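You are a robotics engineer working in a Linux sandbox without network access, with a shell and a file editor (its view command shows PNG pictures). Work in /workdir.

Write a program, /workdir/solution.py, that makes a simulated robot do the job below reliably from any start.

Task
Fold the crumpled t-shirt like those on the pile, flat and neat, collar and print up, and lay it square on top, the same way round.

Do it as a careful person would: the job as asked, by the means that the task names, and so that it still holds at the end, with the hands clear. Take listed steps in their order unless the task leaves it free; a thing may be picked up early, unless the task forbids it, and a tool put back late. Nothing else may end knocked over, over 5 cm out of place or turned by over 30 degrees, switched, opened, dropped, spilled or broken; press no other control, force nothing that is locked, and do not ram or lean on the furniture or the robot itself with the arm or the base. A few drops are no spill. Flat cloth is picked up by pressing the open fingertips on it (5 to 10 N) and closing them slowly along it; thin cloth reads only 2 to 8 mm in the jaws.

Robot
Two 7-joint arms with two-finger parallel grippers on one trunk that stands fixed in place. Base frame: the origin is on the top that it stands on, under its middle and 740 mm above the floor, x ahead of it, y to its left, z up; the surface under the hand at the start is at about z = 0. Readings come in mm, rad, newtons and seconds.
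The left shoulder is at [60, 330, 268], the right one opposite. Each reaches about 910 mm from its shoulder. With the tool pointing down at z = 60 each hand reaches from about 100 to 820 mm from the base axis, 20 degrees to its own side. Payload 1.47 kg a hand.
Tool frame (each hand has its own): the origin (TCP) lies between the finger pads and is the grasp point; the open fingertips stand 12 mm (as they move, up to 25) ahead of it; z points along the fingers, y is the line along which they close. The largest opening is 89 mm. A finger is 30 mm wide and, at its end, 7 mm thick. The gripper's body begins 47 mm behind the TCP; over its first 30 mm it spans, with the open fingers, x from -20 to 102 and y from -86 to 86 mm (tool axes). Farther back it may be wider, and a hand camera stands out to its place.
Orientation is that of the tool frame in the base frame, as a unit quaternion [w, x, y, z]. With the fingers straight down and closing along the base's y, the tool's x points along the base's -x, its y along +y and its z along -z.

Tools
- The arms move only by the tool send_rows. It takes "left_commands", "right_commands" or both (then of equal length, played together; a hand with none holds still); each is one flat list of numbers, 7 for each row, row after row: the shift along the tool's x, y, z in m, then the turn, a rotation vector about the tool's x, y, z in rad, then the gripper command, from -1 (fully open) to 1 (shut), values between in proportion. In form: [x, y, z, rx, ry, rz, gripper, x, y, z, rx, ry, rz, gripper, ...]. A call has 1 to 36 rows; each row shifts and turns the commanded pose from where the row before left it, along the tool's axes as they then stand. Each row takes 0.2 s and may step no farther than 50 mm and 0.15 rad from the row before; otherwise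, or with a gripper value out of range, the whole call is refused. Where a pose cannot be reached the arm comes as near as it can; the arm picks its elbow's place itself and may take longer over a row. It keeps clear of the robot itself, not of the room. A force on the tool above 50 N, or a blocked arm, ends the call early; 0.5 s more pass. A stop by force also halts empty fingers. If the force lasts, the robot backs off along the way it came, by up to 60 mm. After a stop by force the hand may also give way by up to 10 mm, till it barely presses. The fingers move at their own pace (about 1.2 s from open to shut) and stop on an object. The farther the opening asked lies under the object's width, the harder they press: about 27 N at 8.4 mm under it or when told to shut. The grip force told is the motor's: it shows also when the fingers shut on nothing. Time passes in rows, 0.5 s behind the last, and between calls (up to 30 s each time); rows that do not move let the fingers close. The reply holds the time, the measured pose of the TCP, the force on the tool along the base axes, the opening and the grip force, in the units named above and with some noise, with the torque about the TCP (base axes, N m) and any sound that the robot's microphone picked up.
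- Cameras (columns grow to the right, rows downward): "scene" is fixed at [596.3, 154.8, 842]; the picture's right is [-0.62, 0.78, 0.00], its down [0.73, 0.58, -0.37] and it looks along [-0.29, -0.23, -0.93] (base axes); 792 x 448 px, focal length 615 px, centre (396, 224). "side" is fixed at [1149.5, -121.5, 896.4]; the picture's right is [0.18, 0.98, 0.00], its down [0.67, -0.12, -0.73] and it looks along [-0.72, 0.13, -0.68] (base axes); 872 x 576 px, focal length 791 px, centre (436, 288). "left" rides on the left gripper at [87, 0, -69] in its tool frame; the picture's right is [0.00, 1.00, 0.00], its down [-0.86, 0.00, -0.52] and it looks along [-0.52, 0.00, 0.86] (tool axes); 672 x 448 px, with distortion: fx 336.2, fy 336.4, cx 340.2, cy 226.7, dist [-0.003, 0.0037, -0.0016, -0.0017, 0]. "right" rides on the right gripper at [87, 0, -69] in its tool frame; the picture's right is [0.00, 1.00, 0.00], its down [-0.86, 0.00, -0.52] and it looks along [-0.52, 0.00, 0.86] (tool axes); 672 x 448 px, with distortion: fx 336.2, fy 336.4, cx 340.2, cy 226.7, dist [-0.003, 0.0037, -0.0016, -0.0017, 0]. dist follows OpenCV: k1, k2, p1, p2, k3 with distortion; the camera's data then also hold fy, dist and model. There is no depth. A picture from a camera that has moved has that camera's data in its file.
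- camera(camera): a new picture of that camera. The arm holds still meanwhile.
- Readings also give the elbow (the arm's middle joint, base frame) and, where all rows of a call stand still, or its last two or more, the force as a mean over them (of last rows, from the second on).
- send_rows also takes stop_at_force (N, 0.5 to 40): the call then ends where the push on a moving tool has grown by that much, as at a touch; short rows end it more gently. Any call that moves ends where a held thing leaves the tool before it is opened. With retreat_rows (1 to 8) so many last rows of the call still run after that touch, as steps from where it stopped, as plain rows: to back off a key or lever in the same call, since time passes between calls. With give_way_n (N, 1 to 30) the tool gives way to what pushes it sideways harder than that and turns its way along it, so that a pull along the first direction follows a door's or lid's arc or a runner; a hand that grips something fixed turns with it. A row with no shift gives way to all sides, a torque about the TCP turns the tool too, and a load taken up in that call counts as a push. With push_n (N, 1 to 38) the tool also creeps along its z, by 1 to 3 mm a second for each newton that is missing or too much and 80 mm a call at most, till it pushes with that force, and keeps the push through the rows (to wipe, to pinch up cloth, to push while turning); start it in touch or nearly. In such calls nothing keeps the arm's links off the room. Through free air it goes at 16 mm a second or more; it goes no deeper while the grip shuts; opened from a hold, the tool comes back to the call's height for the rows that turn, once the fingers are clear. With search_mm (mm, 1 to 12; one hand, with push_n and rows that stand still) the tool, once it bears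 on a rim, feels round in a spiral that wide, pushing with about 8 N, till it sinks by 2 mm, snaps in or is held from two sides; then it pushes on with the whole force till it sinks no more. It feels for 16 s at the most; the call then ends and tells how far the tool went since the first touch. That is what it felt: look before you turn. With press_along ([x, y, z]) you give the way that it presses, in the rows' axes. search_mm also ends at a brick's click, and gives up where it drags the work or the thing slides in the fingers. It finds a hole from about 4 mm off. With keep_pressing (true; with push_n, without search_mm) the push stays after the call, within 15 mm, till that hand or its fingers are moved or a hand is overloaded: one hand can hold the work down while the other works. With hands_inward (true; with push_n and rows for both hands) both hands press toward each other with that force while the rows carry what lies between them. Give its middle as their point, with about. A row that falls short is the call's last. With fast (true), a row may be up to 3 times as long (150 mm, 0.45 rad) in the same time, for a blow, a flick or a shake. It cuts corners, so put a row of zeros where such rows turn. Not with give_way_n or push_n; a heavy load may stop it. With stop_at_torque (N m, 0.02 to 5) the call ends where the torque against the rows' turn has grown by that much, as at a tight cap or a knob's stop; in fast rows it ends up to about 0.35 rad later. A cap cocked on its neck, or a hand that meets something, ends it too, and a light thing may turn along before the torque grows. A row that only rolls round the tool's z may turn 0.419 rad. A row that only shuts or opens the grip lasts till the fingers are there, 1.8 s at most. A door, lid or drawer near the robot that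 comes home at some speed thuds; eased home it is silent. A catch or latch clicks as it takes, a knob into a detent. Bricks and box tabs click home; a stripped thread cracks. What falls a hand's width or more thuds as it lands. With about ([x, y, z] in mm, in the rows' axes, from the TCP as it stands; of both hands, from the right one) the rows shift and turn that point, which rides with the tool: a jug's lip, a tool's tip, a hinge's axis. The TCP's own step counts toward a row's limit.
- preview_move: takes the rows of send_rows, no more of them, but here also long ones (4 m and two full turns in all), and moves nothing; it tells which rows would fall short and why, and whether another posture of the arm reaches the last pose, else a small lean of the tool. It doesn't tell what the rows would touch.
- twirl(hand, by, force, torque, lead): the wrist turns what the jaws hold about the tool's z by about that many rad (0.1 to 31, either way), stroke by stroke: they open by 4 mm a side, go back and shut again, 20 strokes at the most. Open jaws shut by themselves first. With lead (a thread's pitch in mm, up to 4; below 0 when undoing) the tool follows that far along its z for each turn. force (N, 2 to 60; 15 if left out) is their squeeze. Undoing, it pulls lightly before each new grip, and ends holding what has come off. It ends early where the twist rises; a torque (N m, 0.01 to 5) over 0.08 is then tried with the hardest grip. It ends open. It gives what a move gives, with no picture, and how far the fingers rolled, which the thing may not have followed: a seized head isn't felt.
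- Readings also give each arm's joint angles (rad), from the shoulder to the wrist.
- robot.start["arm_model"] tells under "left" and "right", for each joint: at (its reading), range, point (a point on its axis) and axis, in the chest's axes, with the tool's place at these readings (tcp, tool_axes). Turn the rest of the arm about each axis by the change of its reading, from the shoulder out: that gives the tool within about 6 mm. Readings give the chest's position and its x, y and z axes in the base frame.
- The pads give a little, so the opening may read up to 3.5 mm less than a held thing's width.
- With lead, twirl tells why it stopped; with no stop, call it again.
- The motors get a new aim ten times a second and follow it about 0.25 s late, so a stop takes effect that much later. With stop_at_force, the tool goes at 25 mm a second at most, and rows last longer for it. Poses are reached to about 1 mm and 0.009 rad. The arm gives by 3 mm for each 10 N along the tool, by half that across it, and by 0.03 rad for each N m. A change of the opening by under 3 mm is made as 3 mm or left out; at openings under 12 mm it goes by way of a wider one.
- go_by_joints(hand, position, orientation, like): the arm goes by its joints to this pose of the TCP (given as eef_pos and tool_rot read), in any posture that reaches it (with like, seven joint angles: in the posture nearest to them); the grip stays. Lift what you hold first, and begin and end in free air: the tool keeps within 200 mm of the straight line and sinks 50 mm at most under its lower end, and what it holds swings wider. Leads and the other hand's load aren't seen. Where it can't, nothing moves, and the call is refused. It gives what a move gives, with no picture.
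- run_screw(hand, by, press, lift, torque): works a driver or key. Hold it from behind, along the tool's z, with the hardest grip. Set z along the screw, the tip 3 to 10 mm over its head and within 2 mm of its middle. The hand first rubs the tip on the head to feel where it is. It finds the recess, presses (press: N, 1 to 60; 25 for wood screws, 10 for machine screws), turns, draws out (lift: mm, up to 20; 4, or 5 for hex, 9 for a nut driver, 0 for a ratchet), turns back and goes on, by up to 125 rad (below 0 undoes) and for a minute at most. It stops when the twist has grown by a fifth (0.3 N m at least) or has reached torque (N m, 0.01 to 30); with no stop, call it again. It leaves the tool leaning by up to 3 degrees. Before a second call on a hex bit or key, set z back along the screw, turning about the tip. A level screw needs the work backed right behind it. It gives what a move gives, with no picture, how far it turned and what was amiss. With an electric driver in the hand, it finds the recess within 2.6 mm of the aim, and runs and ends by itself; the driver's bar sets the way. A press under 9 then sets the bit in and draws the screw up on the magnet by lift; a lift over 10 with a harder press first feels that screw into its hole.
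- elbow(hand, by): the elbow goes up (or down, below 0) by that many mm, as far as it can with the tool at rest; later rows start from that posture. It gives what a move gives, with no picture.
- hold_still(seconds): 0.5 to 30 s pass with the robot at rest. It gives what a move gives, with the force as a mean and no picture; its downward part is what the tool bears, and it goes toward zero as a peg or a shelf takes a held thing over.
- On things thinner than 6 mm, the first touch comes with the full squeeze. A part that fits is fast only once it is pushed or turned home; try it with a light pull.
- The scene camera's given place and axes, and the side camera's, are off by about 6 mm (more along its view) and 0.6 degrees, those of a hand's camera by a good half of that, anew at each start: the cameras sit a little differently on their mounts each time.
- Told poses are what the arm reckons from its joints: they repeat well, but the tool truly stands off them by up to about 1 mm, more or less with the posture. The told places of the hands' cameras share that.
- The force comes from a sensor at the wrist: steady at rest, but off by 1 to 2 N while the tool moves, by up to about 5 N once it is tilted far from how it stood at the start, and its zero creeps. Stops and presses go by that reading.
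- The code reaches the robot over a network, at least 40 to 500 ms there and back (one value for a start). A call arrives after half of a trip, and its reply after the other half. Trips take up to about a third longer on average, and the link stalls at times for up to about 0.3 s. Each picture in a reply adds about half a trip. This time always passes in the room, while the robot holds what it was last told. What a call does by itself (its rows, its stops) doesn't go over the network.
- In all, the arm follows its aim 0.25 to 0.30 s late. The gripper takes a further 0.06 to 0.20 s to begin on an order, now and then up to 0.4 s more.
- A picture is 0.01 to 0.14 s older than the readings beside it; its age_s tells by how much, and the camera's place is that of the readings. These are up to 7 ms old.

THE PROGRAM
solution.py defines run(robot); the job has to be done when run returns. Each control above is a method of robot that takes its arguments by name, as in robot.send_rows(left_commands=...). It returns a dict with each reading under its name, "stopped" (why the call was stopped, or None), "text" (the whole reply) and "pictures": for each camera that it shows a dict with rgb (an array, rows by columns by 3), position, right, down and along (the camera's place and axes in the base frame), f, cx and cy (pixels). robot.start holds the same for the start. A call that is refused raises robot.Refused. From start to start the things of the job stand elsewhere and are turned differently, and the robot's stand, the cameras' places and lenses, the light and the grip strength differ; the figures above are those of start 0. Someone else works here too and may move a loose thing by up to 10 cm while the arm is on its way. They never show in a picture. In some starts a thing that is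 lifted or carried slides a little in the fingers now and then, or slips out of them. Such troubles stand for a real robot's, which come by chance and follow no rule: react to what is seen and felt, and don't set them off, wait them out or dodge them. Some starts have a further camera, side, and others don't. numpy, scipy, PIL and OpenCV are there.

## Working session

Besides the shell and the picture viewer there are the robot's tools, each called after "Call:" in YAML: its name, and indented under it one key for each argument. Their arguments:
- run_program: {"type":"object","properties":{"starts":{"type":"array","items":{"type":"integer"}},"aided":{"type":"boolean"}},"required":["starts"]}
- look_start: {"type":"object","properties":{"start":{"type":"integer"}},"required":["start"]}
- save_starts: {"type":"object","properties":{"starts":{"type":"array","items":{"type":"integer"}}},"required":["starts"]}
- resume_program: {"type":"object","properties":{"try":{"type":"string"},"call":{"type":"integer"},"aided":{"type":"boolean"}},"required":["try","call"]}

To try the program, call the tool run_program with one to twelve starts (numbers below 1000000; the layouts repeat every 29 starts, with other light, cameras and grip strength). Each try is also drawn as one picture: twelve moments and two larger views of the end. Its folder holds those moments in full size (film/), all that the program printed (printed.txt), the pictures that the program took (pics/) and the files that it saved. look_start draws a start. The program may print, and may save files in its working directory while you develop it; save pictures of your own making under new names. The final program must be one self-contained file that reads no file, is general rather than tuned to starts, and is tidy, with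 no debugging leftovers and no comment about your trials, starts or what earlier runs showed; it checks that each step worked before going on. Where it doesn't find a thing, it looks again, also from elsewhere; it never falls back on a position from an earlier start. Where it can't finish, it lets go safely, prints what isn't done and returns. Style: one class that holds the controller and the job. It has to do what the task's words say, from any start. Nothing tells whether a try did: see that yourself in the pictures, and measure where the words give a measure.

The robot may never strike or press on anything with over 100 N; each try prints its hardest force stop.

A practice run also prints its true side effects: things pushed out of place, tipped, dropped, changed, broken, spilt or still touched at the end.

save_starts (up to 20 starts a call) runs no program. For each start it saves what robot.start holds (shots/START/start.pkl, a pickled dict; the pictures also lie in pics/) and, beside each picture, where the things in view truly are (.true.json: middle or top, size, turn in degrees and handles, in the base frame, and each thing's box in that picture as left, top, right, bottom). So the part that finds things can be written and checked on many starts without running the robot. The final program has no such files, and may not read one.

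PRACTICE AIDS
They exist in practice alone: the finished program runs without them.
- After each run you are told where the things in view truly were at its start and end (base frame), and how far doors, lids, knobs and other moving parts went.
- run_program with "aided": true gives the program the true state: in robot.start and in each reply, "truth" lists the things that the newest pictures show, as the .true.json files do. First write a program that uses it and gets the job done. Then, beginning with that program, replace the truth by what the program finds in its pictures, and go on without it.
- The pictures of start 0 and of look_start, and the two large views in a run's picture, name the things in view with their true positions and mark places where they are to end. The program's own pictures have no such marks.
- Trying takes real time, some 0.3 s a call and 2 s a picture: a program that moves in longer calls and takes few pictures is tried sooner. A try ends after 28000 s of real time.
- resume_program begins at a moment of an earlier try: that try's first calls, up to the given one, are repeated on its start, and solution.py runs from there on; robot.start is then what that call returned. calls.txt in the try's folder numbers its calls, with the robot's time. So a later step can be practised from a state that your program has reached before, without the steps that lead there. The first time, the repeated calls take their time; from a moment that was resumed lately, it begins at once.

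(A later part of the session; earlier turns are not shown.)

View /tmp/a.png

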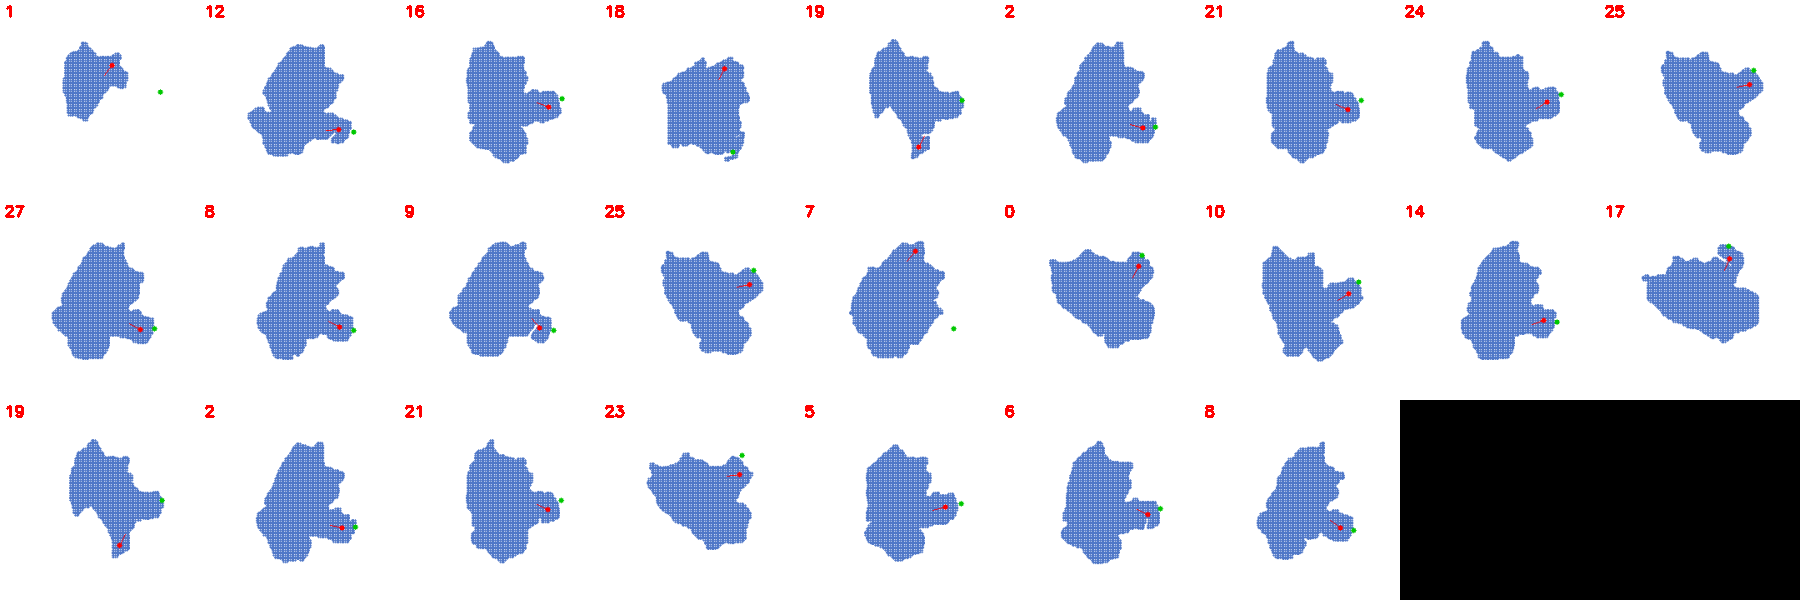

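```bash
cd /workdir/w; ls; wc -l main.py dev.py var.py; cat build.sh mk.sh; cat var.py
```

```text
a.txt
b.txt
build.sh
core.py
dev.py
exp1.py
m.png
main.py
main_v1.py
main_v2.py
mk.sh
mock
mock.py
var.py
var_v2.py
  976 main.py
  145 dev.py
    9 var.py
 1130 total
#!/bin/bash
cd /workdir/w; python3 - <<'P'
m=open('main.py').read(); m=m[:m.rindex('def run(robot)')]
open('../solution.py','w').write(m+open('dev.py').read()+open('var.py').read())
P
#!/bin/bash
cd /workdir/w; ./build.sh
echo "$@" | tr ' ' '\n' | OMP_NUM_THREADS=1 OPENBLAS_NUM_THREADS=1 xargs -P 2 -I{} sh -c 'python3 mock.py ../solution.py {} 2>&1 | grep -v "^variant" | tr "\n" " " | cut -c1-700; echo'

KEY = {0: 596, 1: 342, 2: 458, 3: 722, 4: 419, 5: 586, 6: 533, 7: 372, 8: 610, 9: 188, 10: 456, 11: 441, 12: 319, 13: 218, 14: 593, 16: 520, 17: 663, 18: 165, 19: 469,
       20: 470, 21: 573, 22: 616, 23: 557, 24: 414, 25: 647, 26: 623, 27: 608, 28: 532, 29: 558, 42: 549, 46: 556, 52: 590, 58: 655, 81: 572}
VARIANTS = {}
def vary(starts, **k):
    for n in starts: VARIANTS.setdefault(KEY[n], {}).update(k)
P["limit"] = 320
PATIENCE = 130
MAIN = lambda x: x.work()
```

```bash
cd /workdir/w; sed -n 1,520p main.py
```

```text
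"""Fold the crumpled t-shirt and lay it on the pile.

The shirt is opened by its lowest tips, laid out by its hem, halved, tucked to the pile's width and carried over.
Each of these is a pinch with both hands, a taut hang and a drape.

Places in the plane are complex numbers x + iy in mm. A frame is (origin, unit direction); a shirt's frame starts on
the orange line of its print and points to the collar. A hand's state is [x, y, z, heading, lean x, lean y]: where
its fingertips are, and how it is rolled and tilted, in degrees.
"""
import cv2
import numpy as np
from scipy import ndimage
from scipy.spatial.transform import Rotation

HANDS = ("left", "right")
UP = np.array([0.0, 0.0, 1.0])
TIP = 24.0              # fingertips ahead of the TCP
OPEN = 89.0             # widest opening
PATIENCE = 900.0        # seconds after which no new attempt is begun

# The shirt in its own frame.
COLLAR, SHOULDER, FOLD, HEM = 225.0, 187.0, -135.0, -460.0
SIDE, SLEEVE = 230.0, 365.0
CREASE = 143.0          # from the middle to where a side is turned under

# The pile in the frame of its top shirt.
PILE_MIDDLE, PILE_LENGTH, PILE_WIDTH, PILE_TOP = 40.0, 360.0, 280.0, 40.0

P = dict(close=9.9, inset=26, run=110, halve_a=-143, halve_w=42, halve_pull=3.5, tuck_w=62, tuck_pull=4.5, tuck_in=22, turn_z=255,
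         stack_w=64, stack_in=48, stack_end=26, stack_f=8, stack_pull=1.03, stack_drag=15, stack_sweep=25, back=28, low=8, tuck_f=8,
         hem_in=32, hem_side=18)


def unit(angle):
    return np.exp(1j * np.radians(angle))


def azimuth(place):
    return np.degrees(np.angle(place))


def wrap(angle):
    return (angle + 180.0) % 360.0 - 180.0


def norm(vector):
    return np.linalg.norm(vector, axis=-1)


def flat(point):
    point = np.asarray(point, float)
    return point[..., 0] + 1j * point[..., 1]


def solid(place, z):
    return np.stack(np.broadcast_arrays(np.real(place), np.imag(place), z), -1)


def stance(place, z, heading, lean=0j):
    return np.stack(np.broadcast_arrays(np.real(place), np.imag(place), z, heading, np.real(lean), np.imag(lean)), -1)


def patch(x0, x1, y0, y1, step):
    """A grid of places."""
    return np.arange(x0, x1 + 1e-6, step)[:, None] + 1j * np.arange(y0, y1 + 1e-6, step)


def world(frame, local):
    return frame[0] + frame[1] * local


def local(frame, place):
    return (place - frame[0]) / frame[1]


def excess(amount):
    """A cost that is nil below zero and grows ever faster above."""
    return np.maximum(amount, 0) ** 2 / 40


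def other(hand):
    return HANDS[hand == "left"]


class ShirtFolder:
    """The controller and the job. A step that doesn't work raises RuntimeError."""

    def __init__(self, robot):
        self.robot = robot
        self.now = robot.start
        self.grip = dict.fromkeys(HANDS, OPEN)
        chest = np.array(robot.start["chest axes"], float).T
        models = robot.start["arm_model"]
        self.shoulder = {h: chest @ models[h]["point"][0] + robot.start["chest position"] for h in HANDS}
        self.sense = {h: np.sign(models[h]["axis"][0][2]) for h in HANDS}
        self.white, self.views = {}, []
        self.pile = None        # frame of the pile's top shirt
        self.brink = None       # frame on the table's far edge, pointing outward
        self.middle = None      # the middle of the free part of the table
        self.shirt = None       # frame in which the shirt was last laid

    def call(self, name, **arguments):
        try:
            reply = getattr(self.robot, name)(**arguments)
        except self.robot.Refused as refusal:
            raise RuntimeError(f"{name} was refused: {refusal}") from None
        if "left_eef_pos" in reply:
            self.now = reply
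        return reply

    # ------------------------------------------------------------------ the arms' geometry

    def axes(self, hand):
        w, x, y, z = self.now[hand + "_tool_rot"]
        return Rotation.from_quat([x, y, z, w])

    def tip(self, hand):
        return np.array(self.now[hand + "_eef_pos"], float) + self.axes(hand).apply(TIP * UP)

    def width(self, hand):
        return self.now[hand + "_width"]

    def holds(self, hand):
        return self.grip[hand] == 0 and self.width(hand) > 0.8

    def bearing(self, hand, place):
        return azimuth(place - flat(self.shoulder[hand]))

    def state(self, hand):
        axes, tip = self.axes(hand), self.tip(hand)
        z = axes.apply(UP)
        lean = unit(azimuth(flat(z))) * np.degrees(np.arccos(np.clip(-z[2], -1, 1)))
        heading = azimuth(flat((self.tilt(lean).inv() * axes).apply([1, 0, 0])))
        bearing = self.bearing(hand, flat(tip))
        return stance(flat(tip), tip[2], bearing + wrap(heading - bearing), lean)

    @staticmethod
    def tilt(lean):
        return Rotation.from_rotvec(solid(-1j * lean, 0), degrees=True)

    def poses(self, states):
        """The TCP's positions and rotations."""
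        roll = Rotation.from_euler("zx", np.c_[-states[:, 3], np.full(len(states), 180)], degrees=True)
        axes = self.tilt(flat(states[:, 4:])) * roll
        return states[:, :3] - axes.apply(TIP * UP), axes

    def wrist(self, hand, states):
        """Where the wrist joint and the flange are."""
        lean = flat(states[..., 4:]) * np.pi / 180
        z = solid(lean * np.sinc(abs(lean) / np.pi), -np.cos(abs(lean)))
        flange = states[..., :3] - (247 + TIP) * z
        offset = np.cross(z, solid(unit(self.bearing(hand, flat(states[..., :3] - 100 * z)) + 90), 0))
        return flange - 76 * offset / np.maximum(norm(offset), 1e-6)[..., None], flange

    def strain(self, hand, states):
        """By how many mm the wrist is outside the shell in which the arm moves freely."""
        d = self.wrist(hand, states)[0] - self.shoulder[hand]
        return (np.maximum(norm(d) - 612, 0) + np.maximum(205 - norm(d), 0)
                + np.maximum(np.minimum(150 - abs(flat(d)), 260 - d[..., 2]), 0))

    def reachable(self, hand, states):
        """The states with as much lean added, away from the shoulder or toward it, as the reach asks."""
        states = np.array(states, float, ndmin=2)
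        extra = np.arange(-35.0, 120.0)
        options = states[:, None] + stance(0j, 0, 0, extra * unit(self.bearing(hand, flat(states)))[:, None])
        return options[np.arange(len(states)), np.argmin(self.strain(hand, options) + 0.25 * abs(extra), 1)]

    def body(self, hand, states, elbow=None):
        """Centres and radii of spheres that cover the arm; the last four are the gripper."""
        tcp, axes = self.poses(states)
        wrist, flange = self.wrist(hand, states)
        shoulder = np.broadcast_to(self.shoulder[hand], wrist.shape)
        if elbow is None:
            d = wrist - shoulder
            reach = np.minimum(norm(d), 648)
            bend = np.arccos(np.clip((298 ** 2 + reach ** 2 - 351 ** 2) / (2 * 298 * reach), -1, 1))
            pitch = np.arctan2(d[:, 2], abs(flat(d))) + bend
            elbow = shoulder + 298 * solid(unit(azimuth(flat(d))) * np.cos(pitch), np.sin(pitch))
        links = ((shoulder * [1, 1, 0.1], shoulder, 4, 66), (shoulder, elbow, 5, 68), (elbow, wrist, 6, 58),
                 (flange, flange + (tcp - flange) * 0.7, 4, 46))
        spheres = [(a + (b - a) * t, radius) for a, b, count, radius in links for t in np.linspace(0, 1, count)]
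        spheres += [(tcp + axes.apply(point), 31) for point in ((0, 45, -55), (0, -45, -55), (82, 0, -72), (0, 0, 0))]
        return np.stack([centre for centre, _ in spheres], 1), np.array([radius for _, radius in spheres])

    def gap(self, left, right):
        """The gap between the arms for each pair of states."""
        (a, ra), (b, rb) = self.body("left", left), self.body("right", right)
        return (norm(a[:, :, None] - b[:, None]) - ra[:, None] - rb).min((1, 2))

    def clearance(self, left, right):
        """The gap between the arms, or between one of them and the mast, whichever is less."""
        gap = self.gap(left, right)
        for centres, radii in (self.body("left", left), self.body("right", right)):
            gap = np.minimum(gap, (abs(flat(centres)) - radii - np.where(centres[..., 2] < 130, 35, 0)).min(1))
        return gap

    def depth(self, states, opening):
        """How far the lowest part of a tilted gripper lies under the middle of its fingertips."""
        parts = [(x, y * side, z) for side in (1, -1) for x, y, z in (
            (15, opening / 2 + 7, 0), (-15, opening / 2 + 7, 0), (102, 25, -71), (-20, 50 + 0.4 * opening, -71),
            (20, 50 + 0.4 * opening, -71), (-46, 0, -150))]
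        return -(self.poses(states)[1].as_matrix()[:, 2] @ np.transpose(parts)).min(1)

    # ------------------------------------------------------------------ motion

    def tracks(self, paths, step):
        """Cut the hands' paths through their way points into rows that they run together."""
        last = {h: self.state(h) for h in paths}
        tracks = {h: [] for h in paths}
        for k in range(max(map(len, paths.values()))):
            dense, effort = {}, 1e-6
            for h, path in paths.items():
                goal = np.array(path[min(k, len(path) - 1)], float)
                bearing = self.bearing(h, flat(goal))
                goal[3] = bearing + wrap(goal[3] - bearing)
                dense[h] = self.reachable(h, np.linspace(last[h], goal, 41))
                dense[h][0] = tracks[h][-1][-1] if k else last[h]
                last[h] = goal
                tcp, axes = self.poses(dense[h])
                turns = (axes[:-1].inv() * axes[1:]).magnitude()
                effort = np.maximum(effort, np.maximum(norm(np.diff(tcp, axis=0)) / step, turns / 0.14))
            effort = np.r_[0, np.cumsum(effort)]
            marks = np.linspace(0, effort[-1], int(np.ceil(effort[-1])) + 1)[1:]
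            for h in paths:
                tracks[h].append(np.stack([np.interp(marks, effort, column) for column in dense[h].T], 1))
        return {h: np.vstack(parts) for h, parts in tracks.items()}

    def rows(self, hand, track):
        here, turned, rows = np.array(self.now[hand + "_eef_pos"], float), self.axes(hand), []
        tcp, axes = self.poses(track)
        for k in range(len(track)):
            shift, turn = turned.inv().apply(tcp[k] - here), (turned.inv() * axes[k]).as_rotvec()
            shift, turn = shift * min(1, 49.8 / (norm(shift) + 1e-9)), turn * min(1, 0.149 / (norm(turn) + 1e-9))
            rows += [*shift / 1000, *turn, 1 - 2 * self.grip[hand] / OPEN]
            here, turned = here + turned.apply(shift), turned * Rotation.from_rotvec(turn)
        return [float(value) for value in rows]

    def move(self, paths, step=47.0, rest=0, slack=15.0, **options):
        """Run the hands through their way points, skipping rows that fall short; they must end within slack mm."""
        tracks = {h: np.vstack([t] + [t[-1]] * rest) for h, t in self.tracks(paths, step).items()}
        gaps = self.gap(*np.broadcast_arrays(*(tracks.get(h, self.state(h)[None]) for h in HANDS)))
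        if gaps.min() < min(gaps[0], 0) - 15:
            raise RuntimeError("the arms would meet")
        for _ in range(10):
            part = {h: track[:35] for h, track in tracks.items()}
            reply = self.call("send_rows", **{h + "_commands": self.rows(h, t) for h, t in part.items()}, **options)
            for h in HANDS:
                if self.grip[h] == 0 and not self.holds(h):
                    self.grip[h] = 60
                    raise RuntimeError(f"the cloth left the {h} hand")
            if reply["stopped"]:
                if "stop_at_force" in options:
                    return
                raise RuntimeError("a move was stopped: " + reply["stopped"])
            misses = np.max([norm((t - self.state(h)) * [1, 1, 1, 2, 2, 2]) for h, t in part.items()], 0)
            done = len(misses) if misses[-1] < 10 else np.argmin(misses) + 2
            if done >= len(next(iter(tracks.values()))):
                break
            tracks = {h: track[done:] for h, track in tracks.items()}
        if max(norm(self.tip(h) - track[-1, :3]) for h, track in tracks.items()) > slack:
            raise RuntimeError("a hand fell short of its goal")

    def fingers(self, hands, openings, **options):
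        """Set the fingers to one opening after the other, with the hands at rest."""
        rows = [float(value) for opening in openings for value in (0, 0, 0, 0, 0, 0, 1 - 2 * opening / OPEN)]
        self.grip.update(dict.fromkeys(hands, openings[-1]))
        self.call("send_rows", **{h + "_commands": rows for h in hands}, **options)

    def unwind(self, hand):
        """Go by the joints to a lookout in front of the shoulder, with the elbow up and the wrist unwound."""
        goal = self.upright(hand, flat(self.shoulder[hand]) + 345 * unit(-17 if hand == "left" else 17), 520, 36)
        tcp, axes = self.poses(goal[None])
        like = np.array([np.radians(goal[3]) * self.sense[hand], 0, 0, 1.7, 0, 1, 0])
        self.call("go_by_joints", hand=hand, position=tcp[0].tolist(),
                  orientation=np.roll(axes.as_quat()[0], 1).tolist(), like=like.tolist())

    def wound(self, hand):
        joints = self.now[hand + "_joint angles"]
        return abs(joints[2]) > 1.1 or abs(joints[4]) > 1.5

    def upright(self, hand, place, z, lean=0.0):
        """The state with the wrist unwound and the fingers tilted away from the shoulder."""
        bearing = self.bearing(hand, place)
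        return stance(place, z, bearing, lean * unit(bearing))

    def berth(self, hand):
        """Where a hand waits."""
        return flat(self.shoulder[hand]) + 330 * unit(15 if hand == "left" else -15)

    def waiting(self, hand):
        return self.upright(hand, self.berth(hand), 470, 31)

    def pair(self):
        """The middle between the hands, the azimuth from the right to the left one and their distance."""
        left, right = flat(self.tip("left")), flat(self.tip("right"))
        return (left + right) / 2, 90 + wrap(azimuth(left - right) - 90), abs(left - right)

    def carry(self, ways, **options):
        """Move both hands as one, through (middle, azimuth, distance, z, lean); the last two may be given per hand."""
        last = [*self.pair(), np.array([self.tip(h)[2] for h in HANDS]), ways[0][4]]
        twist = {h: self.state(h)[3] - last[1] for h in HANDS}
        paths = {h: [] for h in HANDS}
        for way in ways:
            count = int(abs(way[1] - last[1]) // 18) + 1
            for t in np.linspace(0, 1, count + 1)[1:]:
                middle, angle, span, heights, leans = (a + (b - a) * t for a, b in zip(last, way))
                for h, side, z, lean in np.broadcast(HANDS, (0.5, -0.5), heights, leans):
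                    place = middle + unit(angle) * span * side
                    bearing = self.bearing(h, place)
                    paths[h].append(stance(place, z, bearing + np.clip(angle + twist[h] - bearing, -155, 155), lean))
            last = way
        self.move(paths, **options)

    # ------------------------------------------------------------------ pinching

    def stances(self, hand, place, floor, ridge, goal, turn):
        """Costs and states for pinching up a ridge of this azimuth, which is then turned and brought to the goal."""
        heading, skew, lean = (grid.ravel() for grid in np.meshgrid(
            [ridge, ridge + 180], [0, -20, 20, -40, 40], [-15, -8, 0, 10, 20, 30, 38, 45, 52]))
        bearing = self.bearing(hand, place)
        heading = bearing + wrap(heading + skew - bearing)
        states = stance(place, floor, heading, lean * unit(heading))
        roll = np.maximum(abs(heading - bearing), abs(heading + turn - self.bearing(hand, goal)))
        cost = 1.2 * abs(skew) + abs(lean) + 3 * self.strain(hand, states) + 0.1 * roll + 4 * np.maximum(roll - 150, 0)
        arrival = self.reachable(hand, stance(goal, PILE_TOP, heading + turn))
        return cost + np.maximum(self.depth(arrival, 34) - 20, 0), states

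    def pinch(self, places, ridge, goals=None, opening=42.0, force=7.0, thickness=6.0):
        """Press the open fingertips on the cloth at these places and close them along it."""
        goals = goals or places
        turn = 0.0
        if len(places) == 2:
            turn = np.diff([wrap(azimuth(p["left"] - p["right"]) - 90) for p in (places, goals)])[0]
        costs, states = {}, {}
        for h in HANDS:
            costs[h], states[h] = np.zeros(1), self.state(h)[None]
            if h in places:
                floor = PILE_TOP * (self.on_pile(places[h]) > -25)
                cost, options = self.stances(h, places[h], floor, ridge[h] if isinstance(ridge, dict) else ridge, goals[h], turn)
                if len(places) == 2:
                    cost -= 15 * (unit(options[:, 3]) / unit(azimuth(places[h] - places[other(h)]))).real
                best = np.argsort(cost)[:24]
                costs[h], states[h] = cost[best], options[best]
        i, j = np.indices((len(costs["left"]), len(costs["right"]))).reshape(2, -1)
        gap = self.clearance(states["left"][i], states["right"][j])
        k = np.argmin(costs["left"][i] + costs["right"][j] + 0.3 * np.maximum(90 - gap, 0) + 5 * np.maximum(25 - gap, 0))
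        todo = {h: states[h][index[k]] for h, index in zip(HANDS, (i, j)) if h in places}
        for attempt in range(3):
            wide = min(opening + 14 * attempt, OPEN)
            self.grip.update(dict.fromkeys(todo, wide))
            self.move({h: [state + stance(0j, thickness + self.depth(state[None], wide)[0] + rise, 0) for rise in (65, 10)]
                       for h, state in todo.items()})
            closing = [wide] * 5 + list(np.linspace(wide, 12, 1 + int((wide - 12) / P["close"]))[1:]) + [0]
            if len(todo) == 2 and all(norm(state[4:]) < 12 for state in todo.values()):
                self.fingers(todo, closing, push_n=force + attempt)
            else:
                for h in todo:
                    self.fingers([h], closing, push_n=force + attempt, press_along=self.axes(h).inv().apply(-UP).tolist())
            todo = {h: state for h, state in todo.items() if not self.holds(h)}
            if not todo:
                return
        raise RuntimeError("a pinch stays empty")

    def release(self, hands, sweep=0j, opening=34.0):
        """Let go, brush the pinched ridge over by sweep, and rise."""
        self.fingers(hands, [opening])
        self.move({h: [self.state(h) + stance(sweep * t, z, 0) for t, z in ((1, 2), (1.2, 90))] for h in hands}, slack=80)

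    def stretch(self, limit, pull):
        """Draw the hands apart until the cloth between them is taut."""
        middle, angle, _ = self.pair()
        self.carry([(middle, angle, limit, self.tip("left")[2], 0j)], step=25, stop_at_force=pull, slack=80)
        return self.pair()[2]

    # ------------------------------------------------------------------ seeing

    @staticmethod
    def project(picture, points):
        """Columns, rows and depths of points in a picture."""
        d = points - np.asarray(picture["position"])
        depth = np.maximum(d @ np.asarray(picture["along"]), 1e-3)
        x, y = (np.clip(d @ np.asarray(picture[axis]) / depth, -3, 3) for axis in ("right", "down"))
        k1, k2, p1, p2, k3 = picture.get("dist", (0,) * 5)
        r2 = np.minimum(x * x + y * y, 4)
        s = 1 + k1 * r2 + k2 * r2 ** 2 + k3 * r2 ** 3
        x, y = x * s + 2 * p1 * x * y + p2 * (r2 + 2 * x * x), y * s + p1 * (r2 + 2 * y * y) + 2 * p2 * x * y
        return x * picture["f"] + picture["cx"], y * picture.get("fy", picture["f"]) + picture["cy"], depth

    def study(self, hand, picture):
        """Add layers to a hand's picture: which pixels are not hidden by the robot, and which are cloth."""
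        rgb = cv2.GaussianBlur(picture["rgb"].astype(np.float32), (0, 0), 0.7)
        grey = rgb.mean(2)
        rgb /= self.white.setdefault(hand, np.median(rgb[grey >= 0.75 * np.percentile(grey, 98)], 0))
        red, blue = rgb[..., 0], rgb[..., 2]
        hidden = ((rgb.max(2) < 0.42) & (blue < 1.35 * red + 0.02)).astype(np.uint8)
        hidden[:int(0.58 * len(rgb))] = 0
        hidden = cv2.dilate(cv2.morphologyEx(hidden, cv2.MORPH_OPEN, np.ones((5, 5))), np.ones((11, 11)))
        cloth = ndimage.binary_fill_holes(ndimage.binary_opening(blue > 1.45 * red + 0.02, np.ones((2, 2))))
        robot = np.zeros_like(hidden)
        for h in HANDS:
            centres, radii = self.body(h, self.state(h)[None], np.array([self.now[h + "_elbow"]], float))
            count = len(radii) - 8 * (h == hand)
            for u, v, depth, radius in zip(*self.project(picture, centres[0, :count]), radii):
                if depth > 1.2 * radius:
                    cv2.circle(robot, (int(u), int(v)), int(1.3 * radius * picture["f"] / depth), 1, -1)
        clear = (hidden == 0) & (cloth | (robot == 0))
        layers = dict(clear=clear, cloth=2.0 * cloth - 1, orange=(red - blue > 0.12) & cloth, pale=red)
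        return dict(picture, **{name: layer.astype(np.float32) for name, layer in layers.items()})

    def view(self, hands=HANDS):
        self.views = [self.study(h, self.call("camera", camera=h)["pictures"][h]) for h in hands]

    def look(self, place, hands=HANDS, z=435.0):
        """Aim the cameras of free hands at a place and take pictures."""
        back = np.arange(100.0, 460.0, 30.0)
        states = {h: np.tile(self.state(h), (len(back), 1)) for h in HANDS}
        for h in hands:
            aim = place + (150j if h == "left" else -150j) * (len(hands) - 1) - flat(self.shoulder[h])
            out = np.clip(abs(aim) - back, 260, 620)
            lean = 31 + np.degrees(np.arctan2(abs(aim) - 100 - out, z + 125))
            states[h] = self.reachable(h, self.upright(h, flat(self.shoulder[h]) + out * unit(azimuth(aim)), z, lean))
            self.grip[h] = OPEN
        k = np.argmax(np.minimum(self.clearance(states["left"], states["right"]), 70))
        self.move({h: [states[h][k]] for h in hands}, rest=1, slack=200)
        for h in hands:
            if self.wound(h) or norm(self.tip(h) - states[h][k, :3]) > 40:
                self.unwind(h)
                self.move({h: [states[h][k]]}, rest=1, slack=200)
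        self.view(hands)

    def sample(self, view, layer, places, z):
        u, v, _ = self.project(view, solid(places, z))
        return ndimage.map_coordinates(view[layer], [v, u], order=1)

    def shade(self, layer, places, z):
        """A layer's value at these places, as a mean over the pictures that show them."""
        weights = [self.sample(view, "clear", places, z) for view in self.views]
        total = sum(w * self.sample(view, layer, places, z) for w, view in zip(weights, self.views))
        return total / np.maximum(sum(weights), 0.5)

    def cloth(self, places, height=6.0, floor=0.0, pile=False):
        """1 where cloth of this height lies, -1 where none does, and 0 where the pictures don't tell.

        The pile has the shirt's colour, so unless pile is set, what is seen against it doesn't count."""
        total, weight = 0.0, 0.0
        for view in self.views:
            value = np.minimum(*(self.sample(view, "cloth", places, floor + z) for z in (0, height)))
            known = self.sample(view, "clear", places, floor + height / 2)
            if not pile:
                eye = view["position"]
                above = places + (flat(eye) - places) * PILE_TOP / eye[2]
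                known *= (np.maximum(self.on_pile(places), self.on_pile(above)) < -12) | (value < 0)
                known *= local(self.brink, places).real < 0
            total, weight = total + value * known, weight + known
        return total / np.maximum(weight, 0.5)

    def edge(self, frame, start, way, guess, band=8.0, **options):
        """How far the cloth reaches from a local place along a local way; where that is hidden, about the guess."""
        line = patch(0, guess + 170, -band, band, 2.0)
        total = np.cumsum(self.cloth(world(frame, start + way * line), **options).mean(1))
        before_gap = np.cumsum(np.maximum.accumulate(total) - total > 4) == 0
        level = line[before_gap & (total > total[before_gap].max() - 0.6), 0].real + 1
        return float(level.mean() if np.ptp(level) < 16 else np.clip(guess, level[0], level[-1]))

    def border(self, frame, start, way, guess, offsets, **options):
        """Fit a line to an edge: its distance from start, the turn that squares the frame with it, its roughness."""
        ends = [self.edge(frame, start + 1j * way * offset, way, guess, **options) for offset in offsets]
        slope, distance = np.polyfit(offsets, ends, 1)
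        return distance, unit(-np.degrees(np.arctan(slope))), np.abs(ends - distance - slope * np.array(offsets)).max()

    def outline(self, near, radius, **options):
        """The places that the largest piece of cloth around here covers."""
        places = near + patch(-radius, radius, -radius, radius, 3.0)
        labels, count = ndimage.label(ndimage.binary_opening(self.cloth(places, **options) > 0.3, np.ones((3, 3))))
        if not count:
            raise RuntimeError("the shirt is not in sight")
        return places[labels == 1 + np.argmax(np.bincount(labels.ravel())[1:])]

    @staticmethod
    def extreme(points, way):
        """The point that lies farthest along way."""
        reach = (points * abs(way) / way).real
        tips = points[reach > reach.max() - 7]
        return tips[np.argmin(abs(tips - tips.mean()))]

    def end(self, points, way):
        """Where to pinch the piece of cloth that reaches farthest along way, and the azimuth from its tip inward."""
        tip = self.extreme(points, way)
        inward = azimuth(points[abs(points - tip) < 45].mean() - tip)
        return tip + P["inset"] * unit(inward), inward

    def prints(self, near, radius, z):
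        """The frames of the prints that are seen around a place, the nearest first."""
        places = near + patch(-radius - 110, radius + 110, -radius - 110, radius + 110, 2.5)
        orange = self.shade("orange", places, z)
        labels, count = ndimage.label(ndimage.binary_dilation(orange > 0.3, iterations=5))
        frames = []
        for label in range(1, count + 1):
            points, weights = places[labels == label], orange[labels == label]
            centre = np.average(points, weights=weights)
            across = unit(azimuth(np.average((points - centre) ** 2, weights=weights)) / 2)
            ends = np.percentile(((points[weights > 0.3] - centre) / across).real, [1, 99])
            text = patch(18, 46, -60, 60, 4.0)
            sides = [self.shade("pale", centre + way * text, z).mean() for way in (1j * across, -1j * across)]
            if ends[1] - ends[0] > 125 and abs(sides[0] - sides[1]) > 0.08 and abs(centre - near) < radius:
                frames.append((centre + across * ends.mean(), 1j * across * np.sign(sides[0] - sides[1])))
        return sorted(frames, key=lambda frame: abs(frame[0] - near))

    def on_pile(self, places):
        """How far these places are inside the pile's outline."""
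        inner = local(self.pile, places) - PILE_MIDDLE
        return np.minimum(PILE_LENGTH / 2 - abs(inner.real), PILE_WIDTH / 2 - abs(inner.imag))

    def find_pile(self, near, radius):
        """Find the print that has the outline of a folded shirt around it. Tells whether there was one."""
        inner = PILE_MIDDLE + patch(-150, 130, -115, 115, 10.0)
        outer = PILE_MIDDLE + np.r_[patch(-120, 120, -170, 170, 20.0)[:, [0, -1]].ravel(), patch(-210, -210, -120, 120, 20.0)[0]]
        for frame in self.prints(near, radius, PILE_TOP):
            inside, outside = (self.cloth(world(frame, part), 0, PILE_TOP, True) for part in (inner, outer))
            if (inside < -0.5).mean() < 0.03 and (inside > 0.5).mean() > 0.5 and (outside < -0.5).mean() > 0.25:
```

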